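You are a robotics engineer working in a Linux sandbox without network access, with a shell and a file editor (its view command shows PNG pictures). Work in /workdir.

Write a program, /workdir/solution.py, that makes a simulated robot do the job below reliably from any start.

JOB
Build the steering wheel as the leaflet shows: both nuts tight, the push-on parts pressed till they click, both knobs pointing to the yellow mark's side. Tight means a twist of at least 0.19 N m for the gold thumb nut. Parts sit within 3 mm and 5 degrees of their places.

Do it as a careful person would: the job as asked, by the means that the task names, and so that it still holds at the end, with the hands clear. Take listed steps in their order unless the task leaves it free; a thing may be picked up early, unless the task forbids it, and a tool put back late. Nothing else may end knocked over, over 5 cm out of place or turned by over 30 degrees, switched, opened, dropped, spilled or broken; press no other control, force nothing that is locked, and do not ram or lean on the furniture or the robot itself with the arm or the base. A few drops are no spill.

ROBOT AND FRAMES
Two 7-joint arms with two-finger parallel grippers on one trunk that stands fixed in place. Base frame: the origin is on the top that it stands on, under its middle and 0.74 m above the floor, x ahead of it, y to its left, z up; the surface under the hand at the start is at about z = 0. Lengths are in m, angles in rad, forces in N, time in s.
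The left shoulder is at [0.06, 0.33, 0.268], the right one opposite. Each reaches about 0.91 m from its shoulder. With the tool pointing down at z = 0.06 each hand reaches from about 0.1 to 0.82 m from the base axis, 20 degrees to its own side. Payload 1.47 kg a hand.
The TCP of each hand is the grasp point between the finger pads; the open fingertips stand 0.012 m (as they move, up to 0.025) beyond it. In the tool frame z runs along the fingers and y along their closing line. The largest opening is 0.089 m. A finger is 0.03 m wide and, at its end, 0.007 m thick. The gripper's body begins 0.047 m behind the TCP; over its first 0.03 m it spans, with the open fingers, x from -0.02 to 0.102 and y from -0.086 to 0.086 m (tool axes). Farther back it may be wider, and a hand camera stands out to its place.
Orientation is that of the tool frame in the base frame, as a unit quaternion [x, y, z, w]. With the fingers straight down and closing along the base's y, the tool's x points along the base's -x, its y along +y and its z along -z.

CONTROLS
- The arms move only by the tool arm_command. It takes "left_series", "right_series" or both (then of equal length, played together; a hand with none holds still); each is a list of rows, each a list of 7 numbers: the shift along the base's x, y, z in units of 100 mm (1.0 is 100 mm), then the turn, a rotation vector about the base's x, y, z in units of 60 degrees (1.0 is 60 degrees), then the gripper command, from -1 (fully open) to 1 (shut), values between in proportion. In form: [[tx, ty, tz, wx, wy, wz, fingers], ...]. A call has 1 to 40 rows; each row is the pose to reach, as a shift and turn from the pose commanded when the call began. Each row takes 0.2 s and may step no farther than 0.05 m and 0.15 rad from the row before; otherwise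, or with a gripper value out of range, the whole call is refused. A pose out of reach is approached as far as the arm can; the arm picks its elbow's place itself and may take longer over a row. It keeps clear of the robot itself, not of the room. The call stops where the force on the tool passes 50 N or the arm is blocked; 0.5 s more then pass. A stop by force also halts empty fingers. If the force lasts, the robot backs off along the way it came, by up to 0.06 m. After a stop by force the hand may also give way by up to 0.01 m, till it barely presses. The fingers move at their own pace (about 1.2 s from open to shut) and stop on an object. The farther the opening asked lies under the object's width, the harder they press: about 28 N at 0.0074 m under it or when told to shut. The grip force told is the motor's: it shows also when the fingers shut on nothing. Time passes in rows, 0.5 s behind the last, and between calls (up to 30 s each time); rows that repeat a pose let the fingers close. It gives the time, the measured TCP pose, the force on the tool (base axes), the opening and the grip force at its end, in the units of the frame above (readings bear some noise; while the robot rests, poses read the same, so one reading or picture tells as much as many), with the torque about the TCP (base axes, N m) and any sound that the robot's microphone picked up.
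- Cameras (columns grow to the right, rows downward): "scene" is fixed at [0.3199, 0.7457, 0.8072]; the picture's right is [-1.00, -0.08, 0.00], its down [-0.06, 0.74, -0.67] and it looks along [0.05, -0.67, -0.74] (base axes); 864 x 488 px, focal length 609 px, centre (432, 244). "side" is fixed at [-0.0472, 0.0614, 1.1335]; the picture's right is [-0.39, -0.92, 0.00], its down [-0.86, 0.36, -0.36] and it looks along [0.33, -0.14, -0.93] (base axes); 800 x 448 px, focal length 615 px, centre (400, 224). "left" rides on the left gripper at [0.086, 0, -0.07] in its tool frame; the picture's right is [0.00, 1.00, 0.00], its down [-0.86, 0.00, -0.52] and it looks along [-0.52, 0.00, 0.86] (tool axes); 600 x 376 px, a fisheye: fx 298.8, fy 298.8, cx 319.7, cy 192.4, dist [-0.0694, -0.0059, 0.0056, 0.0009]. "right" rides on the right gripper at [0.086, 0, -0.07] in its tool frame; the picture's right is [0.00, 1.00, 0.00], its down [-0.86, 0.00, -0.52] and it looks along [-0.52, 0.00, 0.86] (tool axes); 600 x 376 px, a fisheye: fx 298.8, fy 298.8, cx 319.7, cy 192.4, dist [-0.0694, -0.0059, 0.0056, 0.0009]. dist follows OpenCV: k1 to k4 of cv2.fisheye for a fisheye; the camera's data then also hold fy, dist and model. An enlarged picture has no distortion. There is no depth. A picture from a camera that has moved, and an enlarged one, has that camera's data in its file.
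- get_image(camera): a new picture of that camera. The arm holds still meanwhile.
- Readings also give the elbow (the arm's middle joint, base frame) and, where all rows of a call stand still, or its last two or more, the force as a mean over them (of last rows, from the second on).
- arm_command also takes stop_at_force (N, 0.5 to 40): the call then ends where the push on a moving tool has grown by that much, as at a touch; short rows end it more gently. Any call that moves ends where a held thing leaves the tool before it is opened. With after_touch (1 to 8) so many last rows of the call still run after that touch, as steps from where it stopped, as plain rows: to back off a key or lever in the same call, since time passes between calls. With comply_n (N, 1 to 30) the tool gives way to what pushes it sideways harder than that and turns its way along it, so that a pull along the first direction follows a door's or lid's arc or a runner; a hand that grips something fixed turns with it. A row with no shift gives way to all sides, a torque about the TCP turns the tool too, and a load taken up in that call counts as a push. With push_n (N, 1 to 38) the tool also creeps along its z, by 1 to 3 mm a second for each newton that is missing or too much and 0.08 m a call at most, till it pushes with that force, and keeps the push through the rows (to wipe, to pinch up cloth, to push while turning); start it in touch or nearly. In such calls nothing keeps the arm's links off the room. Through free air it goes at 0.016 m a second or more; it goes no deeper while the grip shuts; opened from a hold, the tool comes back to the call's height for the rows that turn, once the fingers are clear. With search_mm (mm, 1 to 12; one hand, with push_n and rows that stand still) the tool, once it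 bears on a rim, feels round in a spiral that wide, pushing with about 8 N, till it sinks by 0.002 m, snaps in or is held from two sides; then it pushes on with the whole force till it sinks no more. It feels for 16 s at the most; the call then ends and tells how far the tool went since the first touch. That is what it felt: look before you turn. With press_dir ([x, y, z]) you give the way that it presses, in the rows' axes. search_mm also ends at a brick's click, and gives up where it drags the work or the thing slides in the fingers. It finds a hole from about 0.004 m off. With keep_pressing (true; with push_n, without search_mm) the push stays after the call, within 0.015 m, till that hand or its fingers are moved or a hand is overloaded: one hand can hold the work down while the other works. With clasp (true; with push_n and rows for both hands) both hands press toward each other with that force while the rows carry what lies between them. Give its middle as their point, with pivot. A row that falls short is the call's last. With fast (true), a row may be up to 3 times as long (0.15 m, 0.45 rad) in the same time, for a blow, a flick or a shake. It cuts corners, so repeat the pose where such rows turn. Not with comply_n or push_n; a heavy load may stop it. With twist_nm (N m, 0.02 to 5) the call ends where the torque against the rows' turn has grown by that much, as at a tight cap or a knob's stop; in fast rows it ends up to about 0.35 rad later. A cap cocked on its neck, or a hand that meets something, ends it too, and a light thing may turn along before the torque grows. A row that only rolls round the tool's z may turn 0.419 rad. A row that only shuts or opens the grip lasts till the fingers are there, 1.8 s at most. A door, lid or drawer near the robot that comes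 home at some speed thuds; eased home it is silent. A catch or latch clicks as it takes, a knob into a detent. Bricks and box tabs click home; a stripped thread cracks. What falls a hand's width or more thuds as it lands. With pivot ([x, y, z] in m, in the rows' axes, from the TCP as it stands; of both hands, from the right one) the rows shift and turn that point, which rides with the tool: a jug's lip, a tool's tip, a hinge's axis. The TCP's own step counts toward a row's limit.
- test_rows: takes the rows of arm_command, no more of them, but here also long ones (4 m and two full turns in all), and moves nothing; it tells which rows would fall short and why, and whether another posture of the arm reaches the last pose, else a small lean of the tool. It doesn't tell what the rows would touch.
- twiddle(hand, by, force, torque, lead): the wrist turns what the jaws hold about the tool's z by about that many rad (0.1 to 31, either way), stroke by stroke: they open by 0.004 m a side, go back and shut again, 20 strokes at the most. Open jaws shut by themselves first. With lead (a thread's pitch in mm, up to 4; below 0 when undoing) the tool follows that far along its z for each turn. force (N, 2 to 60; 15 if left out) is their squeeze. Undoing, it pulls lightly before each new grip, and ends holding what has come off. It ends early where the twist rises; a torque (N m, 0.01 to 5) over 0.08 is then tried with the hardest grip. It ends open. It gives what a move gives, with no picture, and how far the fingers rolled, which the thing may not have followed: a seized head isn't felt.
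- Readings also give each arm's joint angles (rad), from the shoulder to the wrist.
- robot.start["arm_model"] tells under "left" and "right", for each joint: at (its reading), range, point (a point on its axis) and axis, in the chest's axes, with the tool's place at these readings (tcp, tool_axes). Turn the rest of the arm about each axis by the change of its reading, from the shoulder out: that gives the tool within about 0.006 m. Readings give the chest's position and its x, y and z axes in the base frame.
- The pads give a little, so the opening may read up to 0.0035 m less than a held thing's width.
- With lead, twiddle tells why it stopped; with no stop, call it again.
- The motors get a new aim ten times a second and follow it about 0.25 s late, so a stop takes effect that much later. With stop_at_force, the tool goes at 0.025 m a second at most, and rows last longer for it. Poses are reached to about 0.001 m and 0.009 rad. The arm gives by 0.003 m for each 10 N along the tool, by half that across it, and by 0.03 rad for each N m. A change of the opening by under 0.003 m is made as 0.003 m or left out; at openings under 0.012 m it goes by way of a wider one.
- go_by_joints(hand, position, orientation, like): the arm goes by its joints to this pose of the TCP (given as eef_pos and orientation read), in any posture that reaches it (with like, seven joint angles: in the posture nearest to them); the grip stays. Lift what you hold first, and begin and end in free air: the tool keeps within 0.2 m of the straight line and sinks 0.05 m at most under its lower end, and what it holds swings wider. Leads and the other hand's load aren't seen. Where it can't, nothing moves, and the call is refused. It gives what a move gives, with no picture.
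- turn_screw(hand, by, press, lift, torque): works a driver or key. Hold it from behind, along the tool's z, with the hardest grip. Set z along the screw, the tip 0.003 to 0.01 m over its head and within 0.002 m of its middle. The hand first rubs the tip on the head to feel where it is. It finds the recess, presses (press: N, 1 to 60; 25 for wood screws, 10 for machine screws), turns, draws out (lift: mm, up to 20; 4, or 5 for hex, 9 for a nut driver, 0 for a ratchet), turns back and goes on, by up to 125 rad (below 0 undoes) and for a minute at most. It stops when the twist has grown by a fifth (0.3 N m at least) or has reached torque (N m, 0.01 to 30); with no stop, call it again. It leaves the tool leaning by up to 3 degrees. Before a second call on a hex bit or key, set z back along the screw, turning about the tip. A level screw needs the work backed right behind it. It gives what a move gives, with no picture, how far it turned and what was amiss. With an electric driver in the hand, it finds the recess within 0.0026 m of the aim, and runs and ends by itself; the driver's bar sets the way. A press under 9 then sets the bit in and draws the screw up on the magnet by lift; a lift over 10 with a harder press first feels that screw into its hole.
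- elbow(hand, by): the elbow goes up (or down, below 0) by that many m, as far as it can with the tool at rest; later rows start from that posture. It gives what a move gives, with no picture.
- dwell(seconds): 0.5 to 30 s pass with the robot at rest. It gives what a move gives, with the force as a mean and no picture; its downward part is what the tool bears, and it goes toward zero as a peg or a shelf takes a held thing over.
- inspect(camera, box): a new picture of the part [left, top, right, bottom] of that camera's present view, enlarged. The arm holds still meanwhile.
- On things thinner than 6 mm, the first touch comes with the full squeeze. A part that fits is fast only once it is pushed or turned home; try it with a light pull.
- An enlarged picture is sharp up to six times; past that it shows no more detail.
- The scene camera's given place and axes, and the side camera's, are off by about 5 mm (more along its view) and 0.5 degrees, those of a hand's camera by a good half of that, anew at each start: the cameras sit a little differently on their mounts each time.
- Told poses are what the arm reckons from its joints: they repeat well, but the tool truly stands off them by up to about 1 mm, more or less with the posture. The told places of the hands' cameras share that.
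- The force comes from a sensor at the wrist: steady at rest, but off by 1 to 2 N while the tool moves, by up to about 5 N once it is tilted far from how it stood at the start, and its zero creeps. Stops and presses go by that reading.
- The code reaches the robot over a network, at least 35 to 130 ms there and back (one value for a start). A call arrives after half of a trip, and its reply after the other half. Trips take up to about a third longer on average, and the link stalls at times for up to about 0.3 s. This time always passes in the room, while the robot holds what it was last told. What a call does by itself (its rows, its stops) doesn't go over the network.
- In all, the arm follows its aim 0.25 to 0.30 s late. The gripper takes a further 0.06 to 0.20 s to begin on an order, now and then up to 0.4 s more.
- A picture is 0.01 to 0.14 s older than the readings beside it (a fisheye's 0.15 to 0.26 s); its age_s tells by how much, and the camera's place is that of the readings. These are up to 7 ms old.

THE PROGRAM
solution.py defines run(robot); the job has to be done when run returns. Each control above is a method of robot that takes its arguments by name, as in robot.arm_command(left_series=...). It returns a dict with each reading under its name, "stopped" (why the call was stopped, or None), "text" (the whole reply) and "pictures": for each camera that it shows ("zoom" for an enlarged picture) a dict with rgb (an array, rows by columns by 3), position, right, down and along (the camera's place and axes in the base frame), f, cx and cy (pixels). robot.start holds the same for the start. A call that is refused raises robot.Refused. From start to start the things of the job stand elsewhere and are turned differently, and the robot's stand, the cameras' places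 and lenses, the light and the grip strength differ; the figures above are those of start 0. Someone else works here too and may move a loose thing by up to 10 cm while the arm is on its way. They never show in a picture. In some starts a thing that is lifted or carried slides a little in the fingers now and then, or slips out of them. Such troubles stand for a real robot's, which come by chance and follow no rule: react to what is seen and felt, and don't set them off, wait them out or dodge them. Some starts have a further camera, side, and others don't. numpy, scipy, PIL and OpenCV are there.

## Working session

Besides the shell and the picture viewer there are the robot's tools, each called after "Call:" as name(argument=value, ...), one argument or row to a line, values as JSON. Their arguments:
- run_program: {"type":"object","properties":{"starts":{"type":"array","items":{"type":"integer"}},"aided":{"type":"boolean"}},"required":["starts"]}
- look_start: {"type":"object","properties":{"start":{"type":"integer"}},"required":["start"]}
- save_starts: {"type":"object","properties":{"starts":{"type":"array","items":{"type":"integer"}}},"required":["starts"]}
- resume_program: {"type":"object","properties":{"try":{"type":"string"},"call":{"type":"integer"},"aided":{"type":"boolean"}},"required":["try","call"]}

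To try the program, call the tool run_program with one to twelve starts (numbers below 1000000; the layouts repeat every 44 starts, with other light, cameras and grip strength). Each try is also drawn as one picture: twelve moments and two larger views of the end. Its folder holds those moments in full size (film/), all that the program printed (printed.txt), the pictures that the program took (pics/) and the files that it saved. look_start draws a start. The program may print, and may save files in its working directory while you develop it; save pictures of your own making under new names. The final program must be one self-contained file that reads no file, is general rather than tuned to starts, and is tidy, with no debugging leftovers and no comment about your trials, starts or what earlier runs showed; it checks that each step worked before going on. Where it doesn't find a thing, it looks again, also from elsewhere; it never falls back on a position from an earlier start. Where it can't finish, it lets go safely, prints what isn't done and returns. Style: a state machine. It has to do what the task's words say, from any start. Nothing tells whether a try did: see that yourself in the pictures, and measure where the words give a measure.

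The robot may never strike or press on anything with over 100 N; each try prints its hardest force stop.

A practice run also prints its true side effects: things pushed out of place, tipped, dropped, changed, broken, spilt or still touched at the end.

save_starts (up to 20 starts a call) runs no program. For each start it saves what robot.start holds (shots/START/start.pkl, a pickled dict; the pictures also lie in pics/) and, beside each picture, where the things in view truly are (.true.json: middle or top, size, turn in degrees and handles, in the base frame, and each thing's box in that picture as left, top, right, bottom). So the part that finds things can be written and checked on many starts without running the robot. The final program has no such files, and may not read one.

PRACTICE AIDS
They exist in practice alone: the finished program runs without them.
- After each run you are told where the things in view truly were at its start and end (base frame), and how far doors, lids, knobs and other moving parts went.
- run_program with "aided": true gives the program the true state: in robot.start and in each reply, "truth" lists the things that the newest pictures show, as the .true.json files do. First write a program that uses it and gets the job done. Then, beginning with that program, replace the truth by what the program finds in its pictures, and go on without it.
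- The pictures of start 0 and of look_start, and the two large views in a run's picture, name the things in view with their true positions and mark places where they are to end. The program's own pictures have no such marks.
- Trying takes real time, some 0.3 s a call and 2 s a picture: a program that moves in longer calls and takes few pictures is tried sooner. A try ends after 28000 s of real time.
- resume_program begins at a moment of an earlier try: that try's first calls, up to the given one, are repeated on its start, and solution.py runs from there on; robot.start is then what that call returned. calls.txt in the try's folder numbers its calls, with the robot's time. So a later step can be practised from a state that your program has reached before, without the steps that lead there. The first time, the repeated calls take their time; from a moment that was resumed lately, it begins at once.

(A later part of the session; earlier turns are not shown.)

```bash
cd /workdir && cat src/25_parts.py src/28_kinds.py
```

```text
# The wheel's own frame: x to the right, y toward the yellow mark, z up from the table. Parts stand on z = 0.
PLATE_EDGE = [(0, 74.1), (60, 74), (90, 73.4), (110.4, 71.8), (117.5, 70.7), (122.8, 68.9), (127.2, 65.4), (130, 60.6),
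              (132.5, 49.4), (134.7, 22), (134.9, 0), (134.4, -25), (132.8, -45), (130.3, -59), (127.7, -64.2),
              (123.4, -67.4), (112.2, -69.1), (102, -68.8)]
STUDS = [(-66, -40), (66, -40)]
PINS = [(x, y) for x in (-118, 118) for y in (-35, 35)]
STEMS = [(-35, -33), (35, -33), (-58, 36), (-58, 0), (58, 36), (58, 0)]
CHIPS = [(-54, 14, 12, 8), (54, 20, 6, 14), (52, -8, 10, 5), (-28, -28, 10, 6), (0, -30, 14, 14), (30, -32, 8, 12)]
LAMPS = ['green', 'green', 'yellow', 'red', 'yellow', 'green', 'green']
BORED = dict(facing=-1, weight=2)

WHEEL = Model(
    Solid('carbon', [(side * x, y, z) for x, y in PLATE_EDGE for side in (-1, 1) for z in (43, 46)], 12),
    block(None, 0, -66, 196, 10, 40, 48), block(None, 0, 0, 250, 120, 0, 42),
    mark('yellow', 0, 65, 20, 12, 46.2, weight=4),
    mark('light', 0, 0, 162, 112, 66, 4, weight=0.3), mark('dark', 0, 0, 156, 106, 66, 1, weight=0.3),
    *[block(None, x, 0, 3, 112, 46, 66) for x in (-79.5, 79.5)],
    *[block(None, 0, y, 162, 3, 46, 66) for y in (-54.5, 54.5)],
    *[drum('yellow', x, y, 5.5, 48, 50, weight=2) for x in (-66, 66) for y in (-40, 40)],
    *[drum(None, x, y, 3, 50, 75) for x, y in STUDS], *[drum(None, x, y, 3, 46, 52.9) for x, y in PINS],
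    *[spot('light', x, y, 3, 53, weight=2) for x, y in PINS])
BOARD = Model(
    block('green', 0, 0, 150, 100, 0, 2, 2),
    block('plain', 0, 4, 35.8, 11.8, 2, 12, bevel=0.4, weight=2), block('plain', 0, 44, 19.7, 4.8, 2, 10, bevel=0.4, weight=2),
    *[block('plain', *chip, 2, 3.5, weight=1.5) for chip in CHIPS],
    *[spot('any', x, y, 3.6, 0, **BORED) for x, y in STUDS])
FACE = Model(
    block('any', 0, 0, 162, 112, 0, 3, 5), drum('dark', 0, -33, 13, 3, 15, bevel=1),
    *[drum('dark', x, y, 10.5, 3, 5) for x, y in STEMS],
    *[drum('light', x, y, 4, 5, 11, bevel=1, weight=0.5) for x, y in STEMS],
    *[mark('any', 0, y, length, width, z, facing=facing, weight=0.5)
      for y, length, width in ((12, 60, 44), (44, 58, 13)) for z, facing in ((3, 1), (0, -1))])
DISPLAY = Model(
    block('dark', 0, 0, 58, 42, 0, 20, 1, 0.6), mark('light', 0, 0, 52.3, 34.2, 20.1),
    mark('dark', 0, 11.6, 47, 5.6, 20.1), mark('dark', 0, -3.7, 10.2, 20.7, 20.1))
BAR = Model(
    block('grey', 0, 0, 56, 11, 0, 20, 1.5, 0.5), mark('dark', 0, 0, 20.6, 5.6, 0, facing=-1),
    *[spot(colour, 7.5 * (k - 3), 0, 2.5, 20.3) for k, colour in enumerate(LAMPS)])
NUT = Model(
    drum('yellow', 0, 0, 12, 4.5, 15, bevel=1.3), drum('yellow', 0, 0, 7.5, 0, 4.5),
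    spot('dark', 0, 0, 3.9, 15), spot('dark', 0, 0, 3.35, 0.3, **BORED))
GRIP = Model(
    Solid('red', np.vstack([ring(0, 0, width, length, z, 0.44 * width) for z, width, length in
                            ((0, 26.9, 114.8), (6, 29, 117.2), (12, 28.6, 116.4), (17, 27.6, 113.8), (20, 22.1, 108))]), 12),
    *[spot('dark', 0, y, 3.3, 0, **BORED) for y in (-35, 35)])
LEAFLET = Model(mark('paper', 0, 162, 420, 324, 0), block(None, 0, 162, 426, 332, -170, 0))
LEAFLET_SLOPE = 55 * DEG
STAND = Model(
    *[drum(None, 60, y, 68, 0, 330) for y in (-330, 330)], *[block(None, 0, y, 70, 60, 0, 90) for y in (-330, 330)],
    drum(None, 0, 0, 52, 0, 85), block(None, -30, 0, 206, 66, 80, 115), block(None, -130, 0, 200, 70, 110, 900))


def cap_model(colour):
    return Model(drum(colour, 0, 0, 9.5, 0, 13, bevel=1.4), spot('dark', 0, 0, 4.3, 0, **BORED))


def knob_model(colour, body=True):
    """A knob with its pointer; without the body only the pointer is sought."""
    return Model(drum(colour if body else None, 0, 0, 10.3, 0, 18, bevel=2.2),
                 mark(f'on {colour}', 0, 4.25, 2.3, 8.5, 18.1, weight=2), *[spot('dark', 0, 0, 4.3, 0, **BORED)] * body)


def fingertip(gap):
    """How far the fingertips stand beyond the TCP at this opening."""
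    return np.interp(gap / MM, [0, 15, 30, 40, 55, 70, 80, 88.8], [23.8, 24.4, 24.4, 23.9, 21.5, 18.2, 15.1, 11.6]) * MM


def hand_model(gap):
    """The gripper in its tool frame. Only the fingers have a look."""
    return opened_hand(round(gap / MM / 2, 1))


@functools.lru_cache(maxsize=None)
def opened_hand(inner):
    tip = fingertip(2 * inner * MM) / MM
    elbow = 57 + 0.68 * inner
    solids = [block(None, 3, 0, 52, 104, -85, -45), block(None, 0, 0, 76, 104, -190, -85, 30),
              block(None, 73, 0, 74, 28, -125, -62), block(None, -46, 0, 26, 90, -122, -78)]
    for side in (-1, 1):
        solids += [block('dark', 0, side * (inner + 3.5), 29.6, 7, tip - 37, tip - 0.3),
                   block('dark', 0, side * (inner + 10.5), 15, 7, tip - 45, tip - 8.7),
                   block(None, 0, side * (inner + 11), 30, 16, tip - 52, tip - 37.5),
                   block(None, 0, side * (inner + 21), 30, 32, -80, tip - 54),
                   block(None, 0, side * (inner + 37 + elbow) / 2, 22, elbow - inner - 37, -80, tip - 61),
                   block(None, 0, side * (inner + 25), 14, 16, tip - 54, tip - 45)]
    return Model(*solids)


# ---------------------------------------------------------------- the parts and the leaflet's steps

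@dataclass(frozen=True)
class Pinch:
    """The feature that the fingers take, in mm and in the part's own frame."""
    middle: tuple
    width: float
    patch: tuple                # how far its faces reach from the middle: along the pads, and upward
    tips: tuple                 # heights for the fingertips while the part is set in, the best first
    closing: float = None       # the heading of the closing line; None on a round part
    ledge: float = 0.0          # the fingers stay this far above the part's foot


@dataclass(frozen=True, eq=False)
class Kind:
    name: str
    model: Model
    tint: tuple                 # brightness, red and blue against the table, as logarithms
    blob: float                 # about half its breadth in mm
    rests: tuple                # the turns from upright that it can lie in
    period: float               # the turn after which it fits its seat again; 0 for any
    pinch: Pinch
    seats: tuple                # its places on the wheel in mm
    foot: float                 # the height of its foot in mm when it is home,
    rim: float                  # and when it stands on its seat's rim instead
    fastening: str
    pointer: Model = None       # the mark that tells how a round part is turned


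UPRIGHT = (np.zeros(3),)
ROUND_RESTS = (*UPRIGHT, X * np.pi / 2, X * np.pi)
BOX_RESTS = (*ROUND_RESTS, X * -np.pi / 2)
FULL, HALF = 2 * np.pi, np.pi


def cap_kind(colour, tint, seat):
    return Kind(f'{colour} cap', cap_model(colour), tint, 10, ROUND_RESTS, 0,
                Pinch((0, 0, 6), 19, (0, 5.5), (3.5, 5.5)), (seat,), 71, 77, 'press')


def knob_kind(colour, tint, seat):
    return Kind(f'{colour} knob', knob_model(colour), tint, 11, ROUND_RESTS, FULL,
                Pinch((0, 0, 8), 20, (0, 7.5), (4.5, 7)), (seat,), 71, 77, 'press', knob_model(colour, body=False))


KINDS = [
    Kind('circuit board', BOARD, (-0.71, -0.39, -0.37), 50, UPRIGHT, FULL,
         Pinch((0, 4, 7), 11.9, (17, 4.5), (3.5,), np.pi / 2, 2), ((0, 0),), 50, 75, 'lay'),
    Kind('light bar', BAR, (-0.19, 0.18, 0.04), 12, BOX_RESTS, HALF,
         Pinch((0, 0, 10), 56, (5, 9.5), (7, 10, 13.5), 0), ((0, 44),), 52, 60, 'press'),
    Kind('display', DISPLAY, (-0.5, 0.12, -0.05), 24, (*BOX_RESTS, Y * np.pi / 2, Y * -np.pi / 2), FULL,
         Pinch((0, 0, 10), 58, (20, 9.5), (7, 10, 12.5), 0), ((0, 12),), 52, 62, 'press'),
    Kind('face plate', FACE, (-0.1, 0.14, 0.01), 56, UPRIGHT, FULL,
         Pinch((0, -33, 9), 26, (0, 5.5), (4.5, 7.5), np.pi / 2, 3), ((0, 0),), 66, 75, 'lay'),
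    Kind('thumb nut', NUT, (-0.3, 0.38, -0.73), 12, ROUND_RESTS, 0,
         Pinch((0, 0, 9.5), 23.2, (0, 4.5), (7.5,)), tuple(STUDS), 69, 75, 'screw'),
    knob_kind('orange', (-0.22, 0.66, -0.5), (-35, -33)),
    knob_kind('purple', (-0.27, 0.46, 0.54), (35, -33)),
    cap_kind('red', (-0.55, 1.19, -0.04), (-58, 36)),
    cap_kind('yellow', (0.0, 0.33, -0.95), (-58, 0)),
    cap_kind('green', (-0.48, -0.32, -0.42), (58, 36)),
    cap_kind('blue', (-0.4, -0.18, 0.49), (58, 0)),
    Kind('hand grip', GRIP, (-0.79, 1.18, -0.03), 18, (*UPRIGHT, Y * np.pi / 2, Y * np.pi), HALF,
         Pinch((0, 0, 9), 28.5, (45, 7), (4, 7), 0), ((-118, 0), (118, 0)), 46, 54, 'press'),
]
BOARD_KIND, FACE_KIND = KINDS[0], KINDS[3]
```

```bash
cd /workdir && cat src/30_vision.py src/40_finding.py
```

```text
# ---------------------------------------------------------------- vision

# How the inside of an outline differs from its surroundings, as weights on the logarithms of red, green and blue.
LOOKS = {
    'light': (1, 1, 1), 'dark': (-1, -1, -1), 'any': (0, 0, 0), 'grey': (7, -7, 0), 'paper': (6, -4, 0),
    'carbon': (2, -4, -1), 'red': (3, -1.5, -1.5), 'orange': (3, -1, -2), 'yellow': (2, 1, -3),
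    'green': (-2.5, 5, -2.5), 'plain': (2.5, -5, 2.5), 'blue': (-3, -1, 4), 'purple': (1, -4, 3),
    'on orange': (-3, 1, 2), 'on purple': (-1, 4, -3),
}


def logs(rgb):
    return np.log(np.maximum(rgb, 0) + 12)


def sample(image, pixels):
    flat = pixels.reshape(-1, pixels.shape[-2], 2).astype(np.float32)
    values = cv2.remap(image, flat, None, cv2.INTER_LINEAR, borderMode=cv2.BORDER_REPLICATE)
    return values.reshape(pixels.shape[:-1] + image.shape[2:])


class View:
    """A picture with its camera. Blockers are bodies known to stand in the line of sight."""

    def __init__(self, picture, shift=0.0, blockers=(), table_hue=None):
        u, _, v = np.linalg.svd(np.array([picture['right'], picture['down'], picture['along']], float))
        self.axes, self.eye = u @ v, np.array(picture['position'], float) + shift
        self.focal = np.array([picture['f'], picture.get('fy', picture['f'])])
        self.middle = np.array([picture['cx'], picture['cy']]) - 0.5
        self.bend = picture['dist'] if picture.get('model') == 'fisheye' else None
        self.rgb = cv2.GaussianBlur(np.asarray(picture['rgb'], np.float32), (0, 0), 0.8)
        self.size = np.array(self.rgb.shape[1::-1])
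        self.blockers, self.table_hue = list(blockers), table_hue
        self.soft = {}

    def carried(self, motion):
        """The same camera after a rigid motion, to foresee what it would show."""
        other = copy.copy(self)
        other.eye, other.axes = apply(motion, self.eye), self.axes @ motion[:3, :3].T
        other.blockers = [body.at(motion @ body.pose) for body in self.blockers]
        return other

    def softened(self, width):
        if width not in self.soft:
            self.soft[width] = logs(cv2.GaussianBlur(self.rgb, (0, 0), width / 3))
        return self.soft[width]

    def project(self, points):
        local = (points - self.eye) @ self.axes.T
        if self.bend is None:
            return self.middle + self.focal * local[..., :2] / np.maximum(local[..., 2:], 1e-3)
        off_axis = np.hypot(local[..., :1], local[..., 1:2]) + 1e-9
        angle = np.arctan2(off_axis, local[..., 2:])
        bent = angle * np.polyval([*self.bend[::-1], 1], np.minimum(angle, 1.3) ** 2)
        return self.middle + self.focal * local[..., :2] * bent / off_axis

    def shows(self, pixels, border=4):
        inside = ((pixels > border) & (pixels < self.size - border - 1)).all(-1)
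        return inside if self.bend is None else inside & (norm((pixels - self.middle) / self.focal) < 0.96)

    def scale(self, point):
        """Pixels per metre at the point."""
        reach = point - self.eye
        return self.focal[0] / max(norm(reach) if self.bend is not None else reach @ self.axes[2], 0.02)

    def silhouette(self, bodies, margin=0.0):
        """A mask of the pixels that the blockers and the given bodies cover, widened by the margin."""
        mask = np.zeros(self.size[::-1], np.uint8)
        for body in [*self.blockers, *bodies]:
            for solid in body.model.solids:
                corners = apply(body.pose, solid.corners)
                if ((corners - self.eye) @ self.axes[2]).min() > 0.01 and (solid.look or body in self.blockers):
                    halfway = (corners[:, None] + corners[::max(len(corners) // 8, 1)]).reshape(-1, 3) / 2
                    hull = cv2.convexHull(np.int32(self.project(np.vstack([corners, halfway]))))
                    cv2.fillConvexPoly(mask, hull, 1)
                    cv2.polylines(mask, [hull], True, 1, int(2 * margin * self.scale(corners[0])) + 2)
        return mask

    def hidden(self, points, bodies=()):
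        """Which of the points lie behind or inside a blocker or one of the given bodies."""
        covered = np.zeros(len(points), bool)
        for body in [*self.blockers, *bodies]:
            covered |= body.cuts(self.eye, points).any(1)
        return covered


@dataclass
class Edges:
    points: np.ndarray
    normals: np.ndarray
    looks: np.ndarray
    weights: np.ndarray
    share: float


def outline(view, body, others=(), spacing=5.0, most=120):
    """Points on the outlines of the body's solids that the view should show, with their outward normals in it."""
    eye = apply(inverse(body.pose), view.eye)
    scale = view.scale(body.middle)
    rows = [np.zeros((0, 11))]
    for index, solid in enumerate(body.model.solids):
        sight = eye - solid.centre
        if solid.look is None or (solid.facing and solid.facing * sight[2] < 0.2 * norm(sight)):
            continue
        corners = apply(body.pose, solid.corners)
        pixels = view.project(corners)
        start = cv2.convexHull(pixels.astype(np.float32), returnPoints=False)[:, 0]
        end = np.roll(start, -1)
        lengths = norm(pixels[end] - pixels[start]) + 1e-6
        run = np.cumsum(lengths)
        count = int(np.clip(run[-1] / spacing, 8, most))
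        along = (np.arange(count) + 0.5) * run[-1] / count
        side = np.searchsorted(run, along)
        share = 1 - (run[side] - along) / lengths[side]
        direction = corners[end[side]] - corners[start[side]]
        extra = [*LOOKS[solid.look], solid.weight * run[-1] / count / scale, index]
        rows.append(np.hstack([corners[start[side]] + share[:, None] * direction, direction, np.tile(extra, (count, 1))]))
    rows = np.vstack(rows)
    points, pixels = rows[:, :3], view.project(rows[:, :3])
    tangents = view.project(points + 1e-3 * rows[:, 3:6]) - pixels
    normals = tangents[:, ::-1] * (1, -1) / (norm(tangents)[:, None] + 1e-12)
    free = ~(body.cuts(view.eye, points) & (rows[:, 10:] != np.arange(len(body.model.bulk)))).any(1)
    seen = free & view.shows(pixels) & ~view.hidden(points, others)
    share = rows[seen, 9].sum() / max(rows[free, 9].sum(), 1e-9)
    return Edges(points[seen], normals[seen], rows[seen, 6:9], rows[seen, 9], share)


def contrast(drop, looks):
    """How well a step in the logarithms of the colour, from outside to inside, is of the expected kind."""
    return np.where(looks.any(-1), (drop * looks).sum(-1), 2 * norm(drop) - 0.1)


def scan(view, body, reach, step, yaws, others=()):
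    """The best pose of the body on a level grid of shifts and turns, with its score."""
    offsets = np.arange(-round(reach / step), round(reach / step) + 1) * step
    shifts = np.array([(x, y, 0) for x in offsets for y in offsets if np.hypot(x, y) <= reach + step / 2])
    width = max(0.8 * step * view.scale(body.middle), 1.5)
    image = view.softened(round(width))
    best = (-np.inf, body.pose)
    for yaw in yaws:
        turned = body.moved(turn=Z * yaw)
        edges = outline(view, turned, others, max(2 * width, 4), 40)
        if len(edges.points) < 5:
            continue
        pixels = view.project(edges.points + shifts[:, None])
        drop = sample(image, pixels - width * edges.normals) - sample(image, pixels + width * edges.normals)
        scores = (np.tanh(contrast(drop, edges.looks)) * view.shows(pixels)) @ edges.weights
        if scores.max() > best[0]:
            best = (scores.max(), moved(turned.pose, shifts[scores.argmax()]))
    return body.at(best[1])


def trace(view, edges, reach):
    """For each outline point the offset in pixels of the likeliest edge along its normal, and that edge's contrast."""
    steps = np.arange(-np.ceil(reach) - 2.5, np.ceil(reach) + 2.6, 0.5)
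    colours = sample(view.rgb, view.project(edges.points)[:, None] + steps[:, None] * edges.normals[:, None])
    levels = logs(colours)
    kind = contrast(levels[:, :-8] - levels[:, 8:], edges.looks[:, None])[:, 1:-1]
    sharp = norm(colours[:, 2:-6] - colours[:, 6:-2])
    before, here, after = sharp[:, :-2], sharp[:, 1:-1], sharp[:, 2:]
    steps = steps[5:-5]
    merit = np.tanh(np.maximum(kind, 0) / 1.5) * ((here >= before) & (here > after)) * np.exp(-(steps / reach) ** 2 / 2)
    pick = np.arange(len(merit)), merit.argmax(1)
    fraction = (before - after)[pick] / np.minimum(2 * (before - 2 * here + after)[pick], -1e-6)
    return steps[pick[1]] + 0.5 * np.clip(fraction, -0.5, 0.5), np.where(merit[pick] > 0, kind[pick], 0)


@dataclass
class Match:
    """A body laid over a picture: the share of its outline in sight, and how much of that the picture bears out."""
    body: 'Body'
    share: float = 0.0
    support: float = 0.0
    evidence: float = 0.0

    def holds(self, support=0.6, share=0.4):
        return self.support >= support and self.share >= share


def foremost(matches):
    """The best of the matches; a later one has to be clearly better to take the place of an earlier one."""
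    return functools.reduce(lambda old, new: new if new.evidence > old.evidence + 0.1 * abs(old.evidence) else old, matches)


def fit(view, body, spread, reach, others=(), axes=np.eye(3)):
    """Draws the body's outline onto the picture's edges. Spread: the doubt in its shift and turn along these axes."""
    doubt, change = np.maximum(spread, 1e-6), np.zeros(6)
    scale = view.scale(body.middle)
    finest = max(0.7 * MM * scale, 1.6)
    for radius in np.geomspace(max(reach * scale, finest), finest, 5).tolist() + [finest]:
        edges = outline(view, body, others)
        if len(edges.points) < 8:
            return Match(body)
        offsets, strengths = trace(view, edges, radius)
        pixels, levers = view.project(edges.points), edges.points - body.middle
        slopes = np.stack([((view.project(edges.points + 1e-4 * axis) - pixels) * edges.normals).sum(1) / 1e-4
                           for axis in np.eye(3)], 1)
        slopes = np.hstack([slopes @ axes, np.cross(levers, slopes) @ axes])
        trust = np.clip(strengths - 0.2, 0, 1) * edges.weights / (3 * MM) / (radius / 3) ** 2
        update = np.zeros(6)
        for softness in (1.0, 0.6, 0.35, 0.35):
            weights = trust / (1 + ((offsets - slopes @ update) / (softness * radius)) ** 2) ** 2
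            update = np.linalg.solve(slopes.T * weights @ slopes + np.diag(doubt ** -2),
                                     slopes.T @ (weights * offsets) - change / doubt ** 2)
        change += update
        body = body.moved(axes @ update[:3], axes @ update[3:])
    borne = np.clip(strengths / 0.3 - 0.7, 0, 1) * np.clip(2 - 2.5 * abs(offsets - slopes @ update) / finest, 0, 1)
    return Match(body, edges.share, borne @ edges.weights / edges.weights.sum(), (2 * borne - 1) @ edges.weights)


# ---------------------------------------------------------------- finding things

CELL = 2.5 * MM
FLOOR = np.stack([*np.meshgrid(np.arange(-0.15, 0.95, CELL), np.arange(-0.9, 0.9, CELL), indexing='ij')], -1)
FIRMLY_HELD = np.array([1.2 * MM, 0.5 * MM, 1 * MM, 0.2 * DEG, 0.3 * DEG, 4 * DEG])     # doubts along the tool's axes
LOOSELY_HELD = FIRMLY_HELD * (2, 1, 2, 2, 12, 1)
TINT_WEIGHTS = np.array([0.3, 1, 1], np.float32)


def doubts(level, height, tilt, turn):
    """A spread for fit, from mm and degrees."""
    return np.array([level * MM, level * MM, height * MM, tilt * DEG, tilt * DEG, turn * DEG])


def tints(rgb):
    red, green, blue = np.moveaxis(logs(rgb), -1, 0)
    return np.stack([(red + green + blue) / 3, red - green, blue - green], -1)


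def blur(cells, width):
    """A Gaussian blur over a plan of the table; a wide one is done on a coarser grid."""
    cells, shrink = cells.astype(np.float32), max(int(width / CELL / 3), 1)
    small = cv2.resize(cells, None, fx=1 / shrink, fy=1 / shrink, interpolation=cv2.INTER_AREA)
    return cv2.resize(cv2.GaussianBlur(small, (0, 0), width / CELL / shrink), cells.shape[1::-1])


class Plan:
    """A wide picture laid flat at a height: where it shows bare table, and how the rest differs from that."""

    def __init__(self, view, height=6 * MM, covered=()):
        self.view, self.points = view, np.dstack([FLOOR, np.full(FLOOR.shape[:2], height)])
        self.pixels = view.project(self.points)
        sight = self.points - view.eye
        self.seen = view.shows(self.pixels) & (norm(sight[..., :2]) < -1.3 * sight[..., 2])
        self.seen &= sample(view.silhouette(covered, 1 * MM), self.pixels) == 0
        tint = tints(sample(view.rgb, self.pixels))
        smooth = blur(tint, 3 * MM)
        if view.table_hue is None:
            central = self.seen & (abs(FLOOR - (0.3, 0)) < (0.22, 0.55)).all(-1)
        else:
            central = self.seen & (norm(smooth[..., 1:] - view.table_hue) < 0.15)
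        if central.sum() < 500:
            raise Blocked
        typical, shading = np.median(smooth[central], 0), np.zeros(2)
        for tolerance in (0.12, 0.08, 0.07, 0.06):
            darker = np.clip(smooth[..., :1] - typical[0], -1, 0.2)
            self.bare = self.seen & (norm(smooth[..., 1:] - typical[1:] - darker * shading) < tolerance)
            values = smooth[self.bare & central]
            typical, spread = np.median(values, 0), np.cov(values.T)
            shading = spread[0, 1:] / spread[0, 0]
        self.table_hue = typical[1:]
        self.bare = cv2.morphologyEx(self.bare.astype(np.uint8), cv2.MORPH_OPEN, np.ones((5, 5))) > 0
        self.nearness = blur(self.bare, 50 * MM)
        self.tint = tint - blur(tint * self.bare[..., None], 50 * MM) / (self.nearness[..., None] + 1e-4)

    def leads(self, tint, blob, span, known=(), count=3):
        """The middles of the patches most like a thing of this tint and size, with their scores."""
        usable = self.seen & ~self.bare & (self.nearness > 0.1)
        usable &= sample(self.view.silhouette(known, 3 * MM), self.pixels) == 0
        key, shade = np.float32(tint) * TINT_WEIGHTS, blur(self.tint, min(0.25 * blob, 6 * MM))[usable] * TINT_WEIGHTS
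        along = shade @ key / (key @ key)
        across = norm(shade - along[:, None] * key) / norm(key)
        like = np.zeros(usable.shape)
        like[usable] = np.clip(np.minimum(along, 2.5 - along).clip(None, 1) - across, 0, 1)
        score = (blur(like, 0.6 * blob) - blur(like, 1.8 * blob))[usable]
        points, like, found = self.points[usable], like[usable] + 1e-6, []
        while len(found) < count and score.max(initial=0) > 0.08:
            peak = middle = points[score.argmax()]
            for _ in range(4):
                near = norm(points - middle) < span
                middle = like[near] @ points[near] / like[near].sum()
            found.append((score.max(), middle))
            score[(norm(points - middle) < span + blob / 2) | (norm(points - peak) < blob)] = 0
        return found


def hue_fits(view, kind, body):
    """Whether the picture has the kind's colour where the body lies."""
    inside = (view.silhouette([body]) > view.silhouette(()))
    if not inside.any():
        return False
    hue, wanted = np.median(tints(view.rgb[inside])[:, 1:], 0) - view.table_hue, np.array(kind.tint[1:])
    strength = np.clip(hue @ wanted / (wanted @ wanted), 0.45, 1.6)
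    return norm(hue - strength * wanted) < 0.1 + 0.22 * strength * norm(wanted)


def settle(view, body, reach, turn, others, spread, axes=np.eye(3)):
    """The best match of a body that lies within reach and within a turn of where it is believed to lie."""
    step = max(body.model.span / 16, 1.5 * MM, 1.5 / view.scale(body.middle), reach / 14)
    count = int(turn * body.model.span / step / 1.3)
    body = scan(view, body, reach, step, np.linspace(-turn, turn, 2 * count + 1) if count else [0], others)
    flips = (0, HALF) if turn >= HALF else (0,)
    return max((fit(view, body.moved(turn=Z * flip), spread, 1.3 * step, others, axes) for flip in flips),
               key=lambda match: match.evidence)


def locate(view, body, reach, turn, others):
    """The same for a body that rests at a known height, which tells its distance better than its apparent size."""
    match = settle(view, body, reach, turn, others, doubts(8, 2, 0.1, 8))
    sight = match.body.middle - view.eye
    return replace(match, body=match.body.moved(sight * (body.middle - match.body.middle)[2] / sight[2]))


def in_fingers(view, held, axes):
    """The best match of a held body, which may have slid along the fingers or tilted between them."""
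    slid = foremost(fit(view, held.moved(axes @ (across, 0, along) * MM), FIRMLY_HELD, 2 * MM, axes=axes)
                    for along in (0, 3, 6, 9, 12) for across in (0, -2.5, 2.5))
    tilted = foremost(fit(view, slid.body.moved(turn=axes[:, 1] * tilt * DEG), LOOSELY_HELD, 3 * MM, axes=axes)
                      for tilt in (0, -5, 5, -11, 11))
    return tilted if tilted.support > slid.support + 0.15 else slid


def pointing(view, kind, body):
    """The body turned as its pointer shows, if it has one. That is fitted alone, so that only its direction counts."""
    if not kind.pointer:
        return body
    match = foremost(fit(view, Body(kind.pointer, body.moved(turn=Z * turn * DEG).pose), doubts(1, 0.1, 0.1, 90), 1.2 * MM)
                     for turn in (0, -12, 12, -24, 24))
    return body.moved(turn=Z * wrap(heading(match.body.pose[:3, 0]) - heading(body.pose[:3, 0]))) if match.holds() else body


def has_heading(kind, body):
    """Whether a turn about the upright changes how the part looks."""
    return kind.period > 0 or abs(body.pose[2, 2]) < 0.9


def recognise(view, kind, place, reach, others):
    """The best match of the kind near the place, in whichever way it rests there."""
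    bodies = [Body(kind.model, kind.model.resting(rot(rest), place)) for rest in kind.rests]
    return foremost(locate(view, body, reach, HALF * has_heading(kind, body), others) for body in bodies)
```

```bash
cd /workdir && cat src/50_arm.py src/55_world.py
```

```text
# ---------------------------------------------------------------- the arms

WIDEST = 0.0888
ROW_TURN = 0.14
BRISK, CAREFUL, GENTLE, CREEP = 0.045, 0.03, 0.012, 0.002


class Dropped(Exception):
    """The held part has left the fingers."""


class Blocked(Exception):
    """A move met something, fell short or has no free way."""


class Chain:
    """An arm's kinematics. Postures are sought with the elbow up, in the upright plane through the shoulder."""

    def __init__(self, start, side, tool):
        model, chest = start['arm_model'][side], np.array(start['chest axes'])
        self.zero, self.limits, self.tool = np.array(model['at']), np.array(model['range']), tool
        self.axes = np.array([unit(axis) for axis in np.array(model['axis']) @ chest])
        self.points = np.array(model['point']) @ chest + start['chest position']
        self.shoulder = self.points[0]

    def frames(self, joints):
        """The tool's pose, and each joint's axis and a point on it."""
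        turning, shift, axes, points = np.eye(3), np.zeros(3), [], []
        for axis, point, angle in zip(self.axes, self.points, joints - self.zero):
            axes.append(turning @ axis)
            points.append(turning @ point + shift)
            turning = turning @ rot(axis * angle)
            shift = points[-1] - turning @ point
        return make_pose(shift, turning) @ self.tool, np.array(axes), np.array(points)

    def solve(self, pose, seed=None):
        """The joint angles for a pose, near the seed if there is one; None where they don't keep within the limits."""
        wrist = pose[:3, 3] - 0.25 * pose[:3, 2] - self.shoulder
        if norm(wrist) > 0.75:
            return None
        roll = wrap(tool_angles(pose)[0] - heading(wrist) - np.pi) * np.sign(self.axes[6, 2])
        joints = np.array([heading(wrist) * np.sign(self.axes[0, 2]), 0, 0, 2, 0, 1.2, roll] if seed is None else seed)
        free = [0, 1, 3, 4, 5, 6]
        for _ in range(25):
            tool, axes, points = self.frames(joints)
            error = np.concatenate([(pose - tool)[:3, 3], 0.3 * cv2.Rodrigues(pose[:3, :3] @ tool[:3, :3].T)[0][:, 0]])
            if norm(error) < 1e-4:
                joints[6] = wrap(joints[6])
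                return joints if self.leeway(joints) > 0 else None
            slopes = np.hstack([np.cross(axes, tool[:3, 3] - points), 0.3 * axes])[free].T
            step = np.linalg.solve(slopes.T @ slopes + 1e-4 * np.eye(6), slopes.T @ error)
            joints[free] += step * min(1, 0.6 / abs(step).max())
        return None

    def leeway(self, joints):
        """How far the joints are from their limits and from the stretched arm, less a margin."""
        room = np.minimum(joints - self.limits[:, 0], self.limits[:, 1] - joints) - (0.2, 0.1, 0, 0.02, 0.2, 0.1, 0.1)
        return min(room.min(), joints[3] - 0.72)

    def balls(self, joints, whole=False):
        """Balls round the wrist and the forearm; if whole, round the upper arm and the hand too."""
        tool, axes, points = self.frames(joints)
        wrist, flange, back = points[4], points[6], -tool[:3, 2]
        forearm = axes[4] * np.sign(axes[4] @ (points[3] - wrist))
        balls = [(*(wrist + forearm * run), 0.055) for run in np.arange(0, 0.35, 0.055)]
        balls += [(*(flange + back * run), 0.048) for run in (0.03, 0.07, 0.11)]
        if whole:
            balls += [(*point, 0.065) for point in np.linspace(points[1], points[3], 5)]
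            balls += [(*apply(tool, point), 0.075) for point in ((0, 0.02, -0.04), (0, -0.02, -0.04), (0.05, 0, -0.1))]
        return np.array(balls)


class Arm:
    """One arm with its gripper and camera. Both arms share the robot's latest readings."""

    def __init__(self, robot, readings, side):
        self.robot, self.readings, self.side = robot, readings, side
        self.aim, self.opening = self.pose, self.gap
        self.chain = Chain(robot.start, side, self.pose)
        self.lens = View(robot.start['pictures'][side], blockers=[self.hand]).carried(inverse(self.pose))
        self.eye_error, self.table_hue, self.load = np.zeros(3), None, None
        self.sounds, self.at_rest = set(), True

    @property
    def pose(self):
        axes = Rotation.from_quat(self.readings[f'{self.side}_orientation']).as_matrix()
        return make_pose(self.readings[f'{self.side}_eef_pos'], axes)

    @property
    def gap(self):
        return self.readings[f'{self.side}_finger_gap']

    @property
    def joints(self):
        return np.array(self.readings[f'{self.side}_joint angles'])

    @property
    def hand(self):
        return Body(hand_model(self.gap), self.pose)

    @property
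    def held(self):
        """The load, which is kept in the tool frame, as it stands in the base frame."""
        return self.load.at(self.pose @ self.load.pose)

    def call(self, control, **arguments):
        reply = getattr(self.robot, control)(**arguments)
        self.readings.update(reply)
        self.sounds.update(word for word in ('snap', 'thud') if word in reply['text'].partition('heard:')[2])
        self.at_rest = control == 'dwell'
        return reply

    def rows(self, poses):
        fingers = np.clip(1 - 2 * self.opening / WIDEST, -1, 1)
        rows = [(*(pose - self.aim)[:3, 3] * 10, *rotvec(pose[:3, :3] @ self.aim[:3, :3].T) / (60 * DEG), fingers)
                for pose in poses]
        return {f'{self.side}_series': np.array(rows).tolist()}

    def reaches(self, poses):
        return 'every row is in reach' in self.robot.test_rows(**self.rows(poses))['text']

    def conclude(self, reply, goal, by_feel=False):
        """Takes stock after a move. Unless it went by feel, it has to have arrived."""
        miss = max(norm((self.pose - goal)[:3, 3]), 0.1 * angle_between(self.pose, goal))
        self.aim = self.pose if reply['stopped'] or miss > 2 * MM else goal
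        if self.load and (self.gap < 6 * MM or 'left the tool' in (reply['stopped'] or '')):
            raise Dropped
        if not by_feel and (reply['stopped'] or miss > 14 * MM):
            raise Blocked

    def command(self, poses, **feel):
        reply = self.call('arm_command', **self.rows(poses), **feel)
        self.conclude(reply, self.pose if 'push_n' in feel else poses[-1], bool(feel))
        return reply

    def follow(self, poses, step=BRISK, **feel):
        """Goes through the poses along straight lines, in rows no longer than step."""
        rows, last = [], self.aim
        for pose in poses:
            count = int(max(norm((pose - last)[:3, 3]) / step, angle_between(last, pose) / ROW_TURN)) + 1
            rows += [between(last, pose, (row + 1) / count) for row in range(count)]
            last = pose
        while True:
            count = len(list(itertools.takewhile(lambda row: angle_between(self.aim, row) < 3, rows[:40])))
            reply, rows = self.command(rows[:count], **feel), rows[count:]
            if not rows or reply['stopped']:
                return reply

    def move(self, pose, step=BRISK):
        if not np.allclose(pose, self.aim, atol=2e-4):
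            self.follow([pose], step)

    def rise(self, height, step=CAREFUL):
        self.move(moved(self.aim, Z * height), step)

    def touch(self, pose, force=3, step=CREEP):
        """Goes toward the pose until it meets something; tells whether it did."""
        return bool(self.follow([pose], step, stop_at_force=force)['stopped'])

    def push(self, force, **feel):
        return self.command([self.aim] * 3, push_n=force, press_dir=[0, 0, -1], **feel)

    def grip(self, opening):
        if abs(opening - self.opening) > 1 * MM:
            self.opening = opening
            self.command([self.aim])

    def release(self, spare=6 * MM):
        self.load = None
        self.grip(min(self.gap + spare, WIDEST))

    def swing(self, joints):
        """Goes by the joints to this posture."""
        pose = self.chain.frames(joints)[0]
        reply = self.call('go_by_joints', hand=self.side, position=pose[:3, 3].tolist(), like=joints.tolist(),
                          orientation=Rotation.from_matrix(pose[:3, :3]).as_quat().tolist())
        self.conclude(reply, pose)

    def twiddle(self, **arguments):
        self.load = None
        reply = self.call('twiddle', hand=self.side, **arguments)
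        self.aim, self.opening = self.pose, self.gap
        return reply

    def view(self, picture):
        return View(picture, self.pose[:3, :3] @ self.eye_error, [self.hand], self.table_hue)

    def come_to_rest(self):
        """Waits out the age of a picture, so that it shows the present pose."""
        if not self.at_rest:
            self.conclude(self.call('dwell', seconds=0.5), self.aim, by_feel=True)

    def look(self):
        self.come_to_rest()
        return self.view(self.robot.get_image(camera=self.side)['pictures'][self.side])

    def zoom(self, point, radius):
        """An enlarged picture of what lies within the radius round the point."""
        self.come_to_rest()
        lens = self.lens.carried(self.pose)
        half = int(np.clip(radius * lens.scale(point), 50, lens.size.min() // 2))
        middle = np.clip(lens.project(point), half, lens.size - half).astype(int)
        box = [*(middle - half).tolist(), *(middle + half).tolist()]
        return self.view(self.robot.inspect(camera=self.side, box=box)['pictures']['zoom'])

    def calibrate(self):
        """Measures how the camera really sits on its mount, from where it shows the open fingers."""
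        self.grip(0.055)
        view = self.zoom(apply(self.pose, Z * 0.008), 0.07)
        view.blockers = []
        hand = Body(hand_model(self.gap + 1 * MM), self.pose)
        match = fit(view, hand, doubts(4, 4, 0.01, 0.01), 5 * MM, axes=self.pose[:3, :3])
        if match.holds(0.4, 0.2):
            self.eye_error -= apply(inverse(self.pose), match.body.pose[:3, 3])


# ---------------------------------------------------------------- what is known of the room

@dataclass(eq=False)
class Part:
    kind: Kind
    body: Body = None           # None while it isn't known where it lies
    seat: tuple = None          # set once it is fast on the wheel
    failed: list = field(default_factory=list)      # grasps that didn't work, as poses of the tool


@functools.lru_cache(maxsize=None)
def hand_balls(millimetres):
    """The gripper's skin at an opening, as balls in the tool frame: bare at the fingers, padded behind them."""
    skin = hand_model(millimetres * MM).skin
    return np.c_[skin, np.where(skin[:, 2] > -0.03, 0, 4 * MM)]


def placed(balls, pose):
    return np.c_[apply(pose, balls[:, :3]), balls[:, 3]]


class World:
    def __init__(self):
        self.parts = [Part(kind) for kind in KINDS for _ in kind.seats]
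        self.stand = Body(STAND, np.eye(4))
        self.wheel = self.leaflet = self.walls = self.extent = None
        self.bare = np.zeros(FLOOR.shape[:2], bool)

    def seat_pose(self, kind, seat, turn=0.0):
        return self.wheel.pose @ make_pose(np.array([*seat, kind.foot]) * MM, rot(Z * turn))

    def place_wheel(self, pose):
        """Sets the wheel flat on the table, in line with a pose of its own or of a plate on it."""
        self.wheel = Body(WHEEL, make_pose(pose[:3, 3] * (1, 1, 0), rot(Z * heading(pose[:3, 0]))))

    def table_frame(self):
        """The wheel's pose, turned so that its y points away from the robot."""
        return moved(self.wheel.pose, turn=Z * HALF * (self.wheel.pose[:3, 1] @ self.wheel.pose[:3, 3] < 0))

    def carrier(self, kind):
        """The body that bears the kind's seats, and those that stand on it."""
        base = FACE_KIND if kind.foot > FACE_KIND.foot else BOARD_KIND if BOARD_KIND.foot < kind.foot < FACE_KIND.foot else None
        bodies = self.assembly()
        carrier = next(body for body in bodies if body.model is (base.model if base else WHEEL))
        return carrier, [body for body in bodies if body is not carrier]

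    def fixtures(self):
        return [body for body in (self.wheel, self.leaflet, self.stand) if body]

    def missing(self, kind):
        return [part for part in self.parts if part.kind is kind and not part.body and not part.seat]

    def assembly(self):
        mounted = [Body(part.kind.model, self.seat_pose(part.kind, part.seat)) for part in self.parts if part.seat]
        return [self.wheel, *mounted] if self.wheel else []

    def bodies(self, without=None):
        """All that is known to stand on the table."""
        loose = [part.body for part in self.parts if part.body and part is not without]
        return [*self.assembly(), *loose, self.stand] + [self.leaflet] * bool(self.leaflet)

    def obstacles(self, without=None):
        return self.bodies(without) + [self.walls] * bool(self.walls)

    def add_table(self, bare):
        """Widens the known table top, which lies square to the wheel. Walls may stand behind it and near its ends."""
        self.bare |= bare
        if self.wheel:
            frame = self.table_frame()
            cells = apply(inverse(frame), np.c_[FLOOR[self.bare], np.zeros(self.bare.sum())])
            low, high = np.percentile(cells[:, :2], [0.1, 99.9], axis=0)
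            self.extent = (inverse(frame), low, high)
            left, right, back = (low[0] - 0.13) / MM, (high[0] + 0.13) / MM, high[1] / MM
            self.walls = Body(Model(block(None, 0, back + 200, 3000, 400, 0, 2000),
                                    *[block(None, x, 0, 400, 3000, 0, 2000) for x in (left - 200, right + 200)]), frame)

    def on_table(self, points, margin=0.0):
        frame, low, high = self.extent
        local = apply(frame, points)[..., :2]
        return ((local > low + margin) & (local < high - margin)).all(-1)
```

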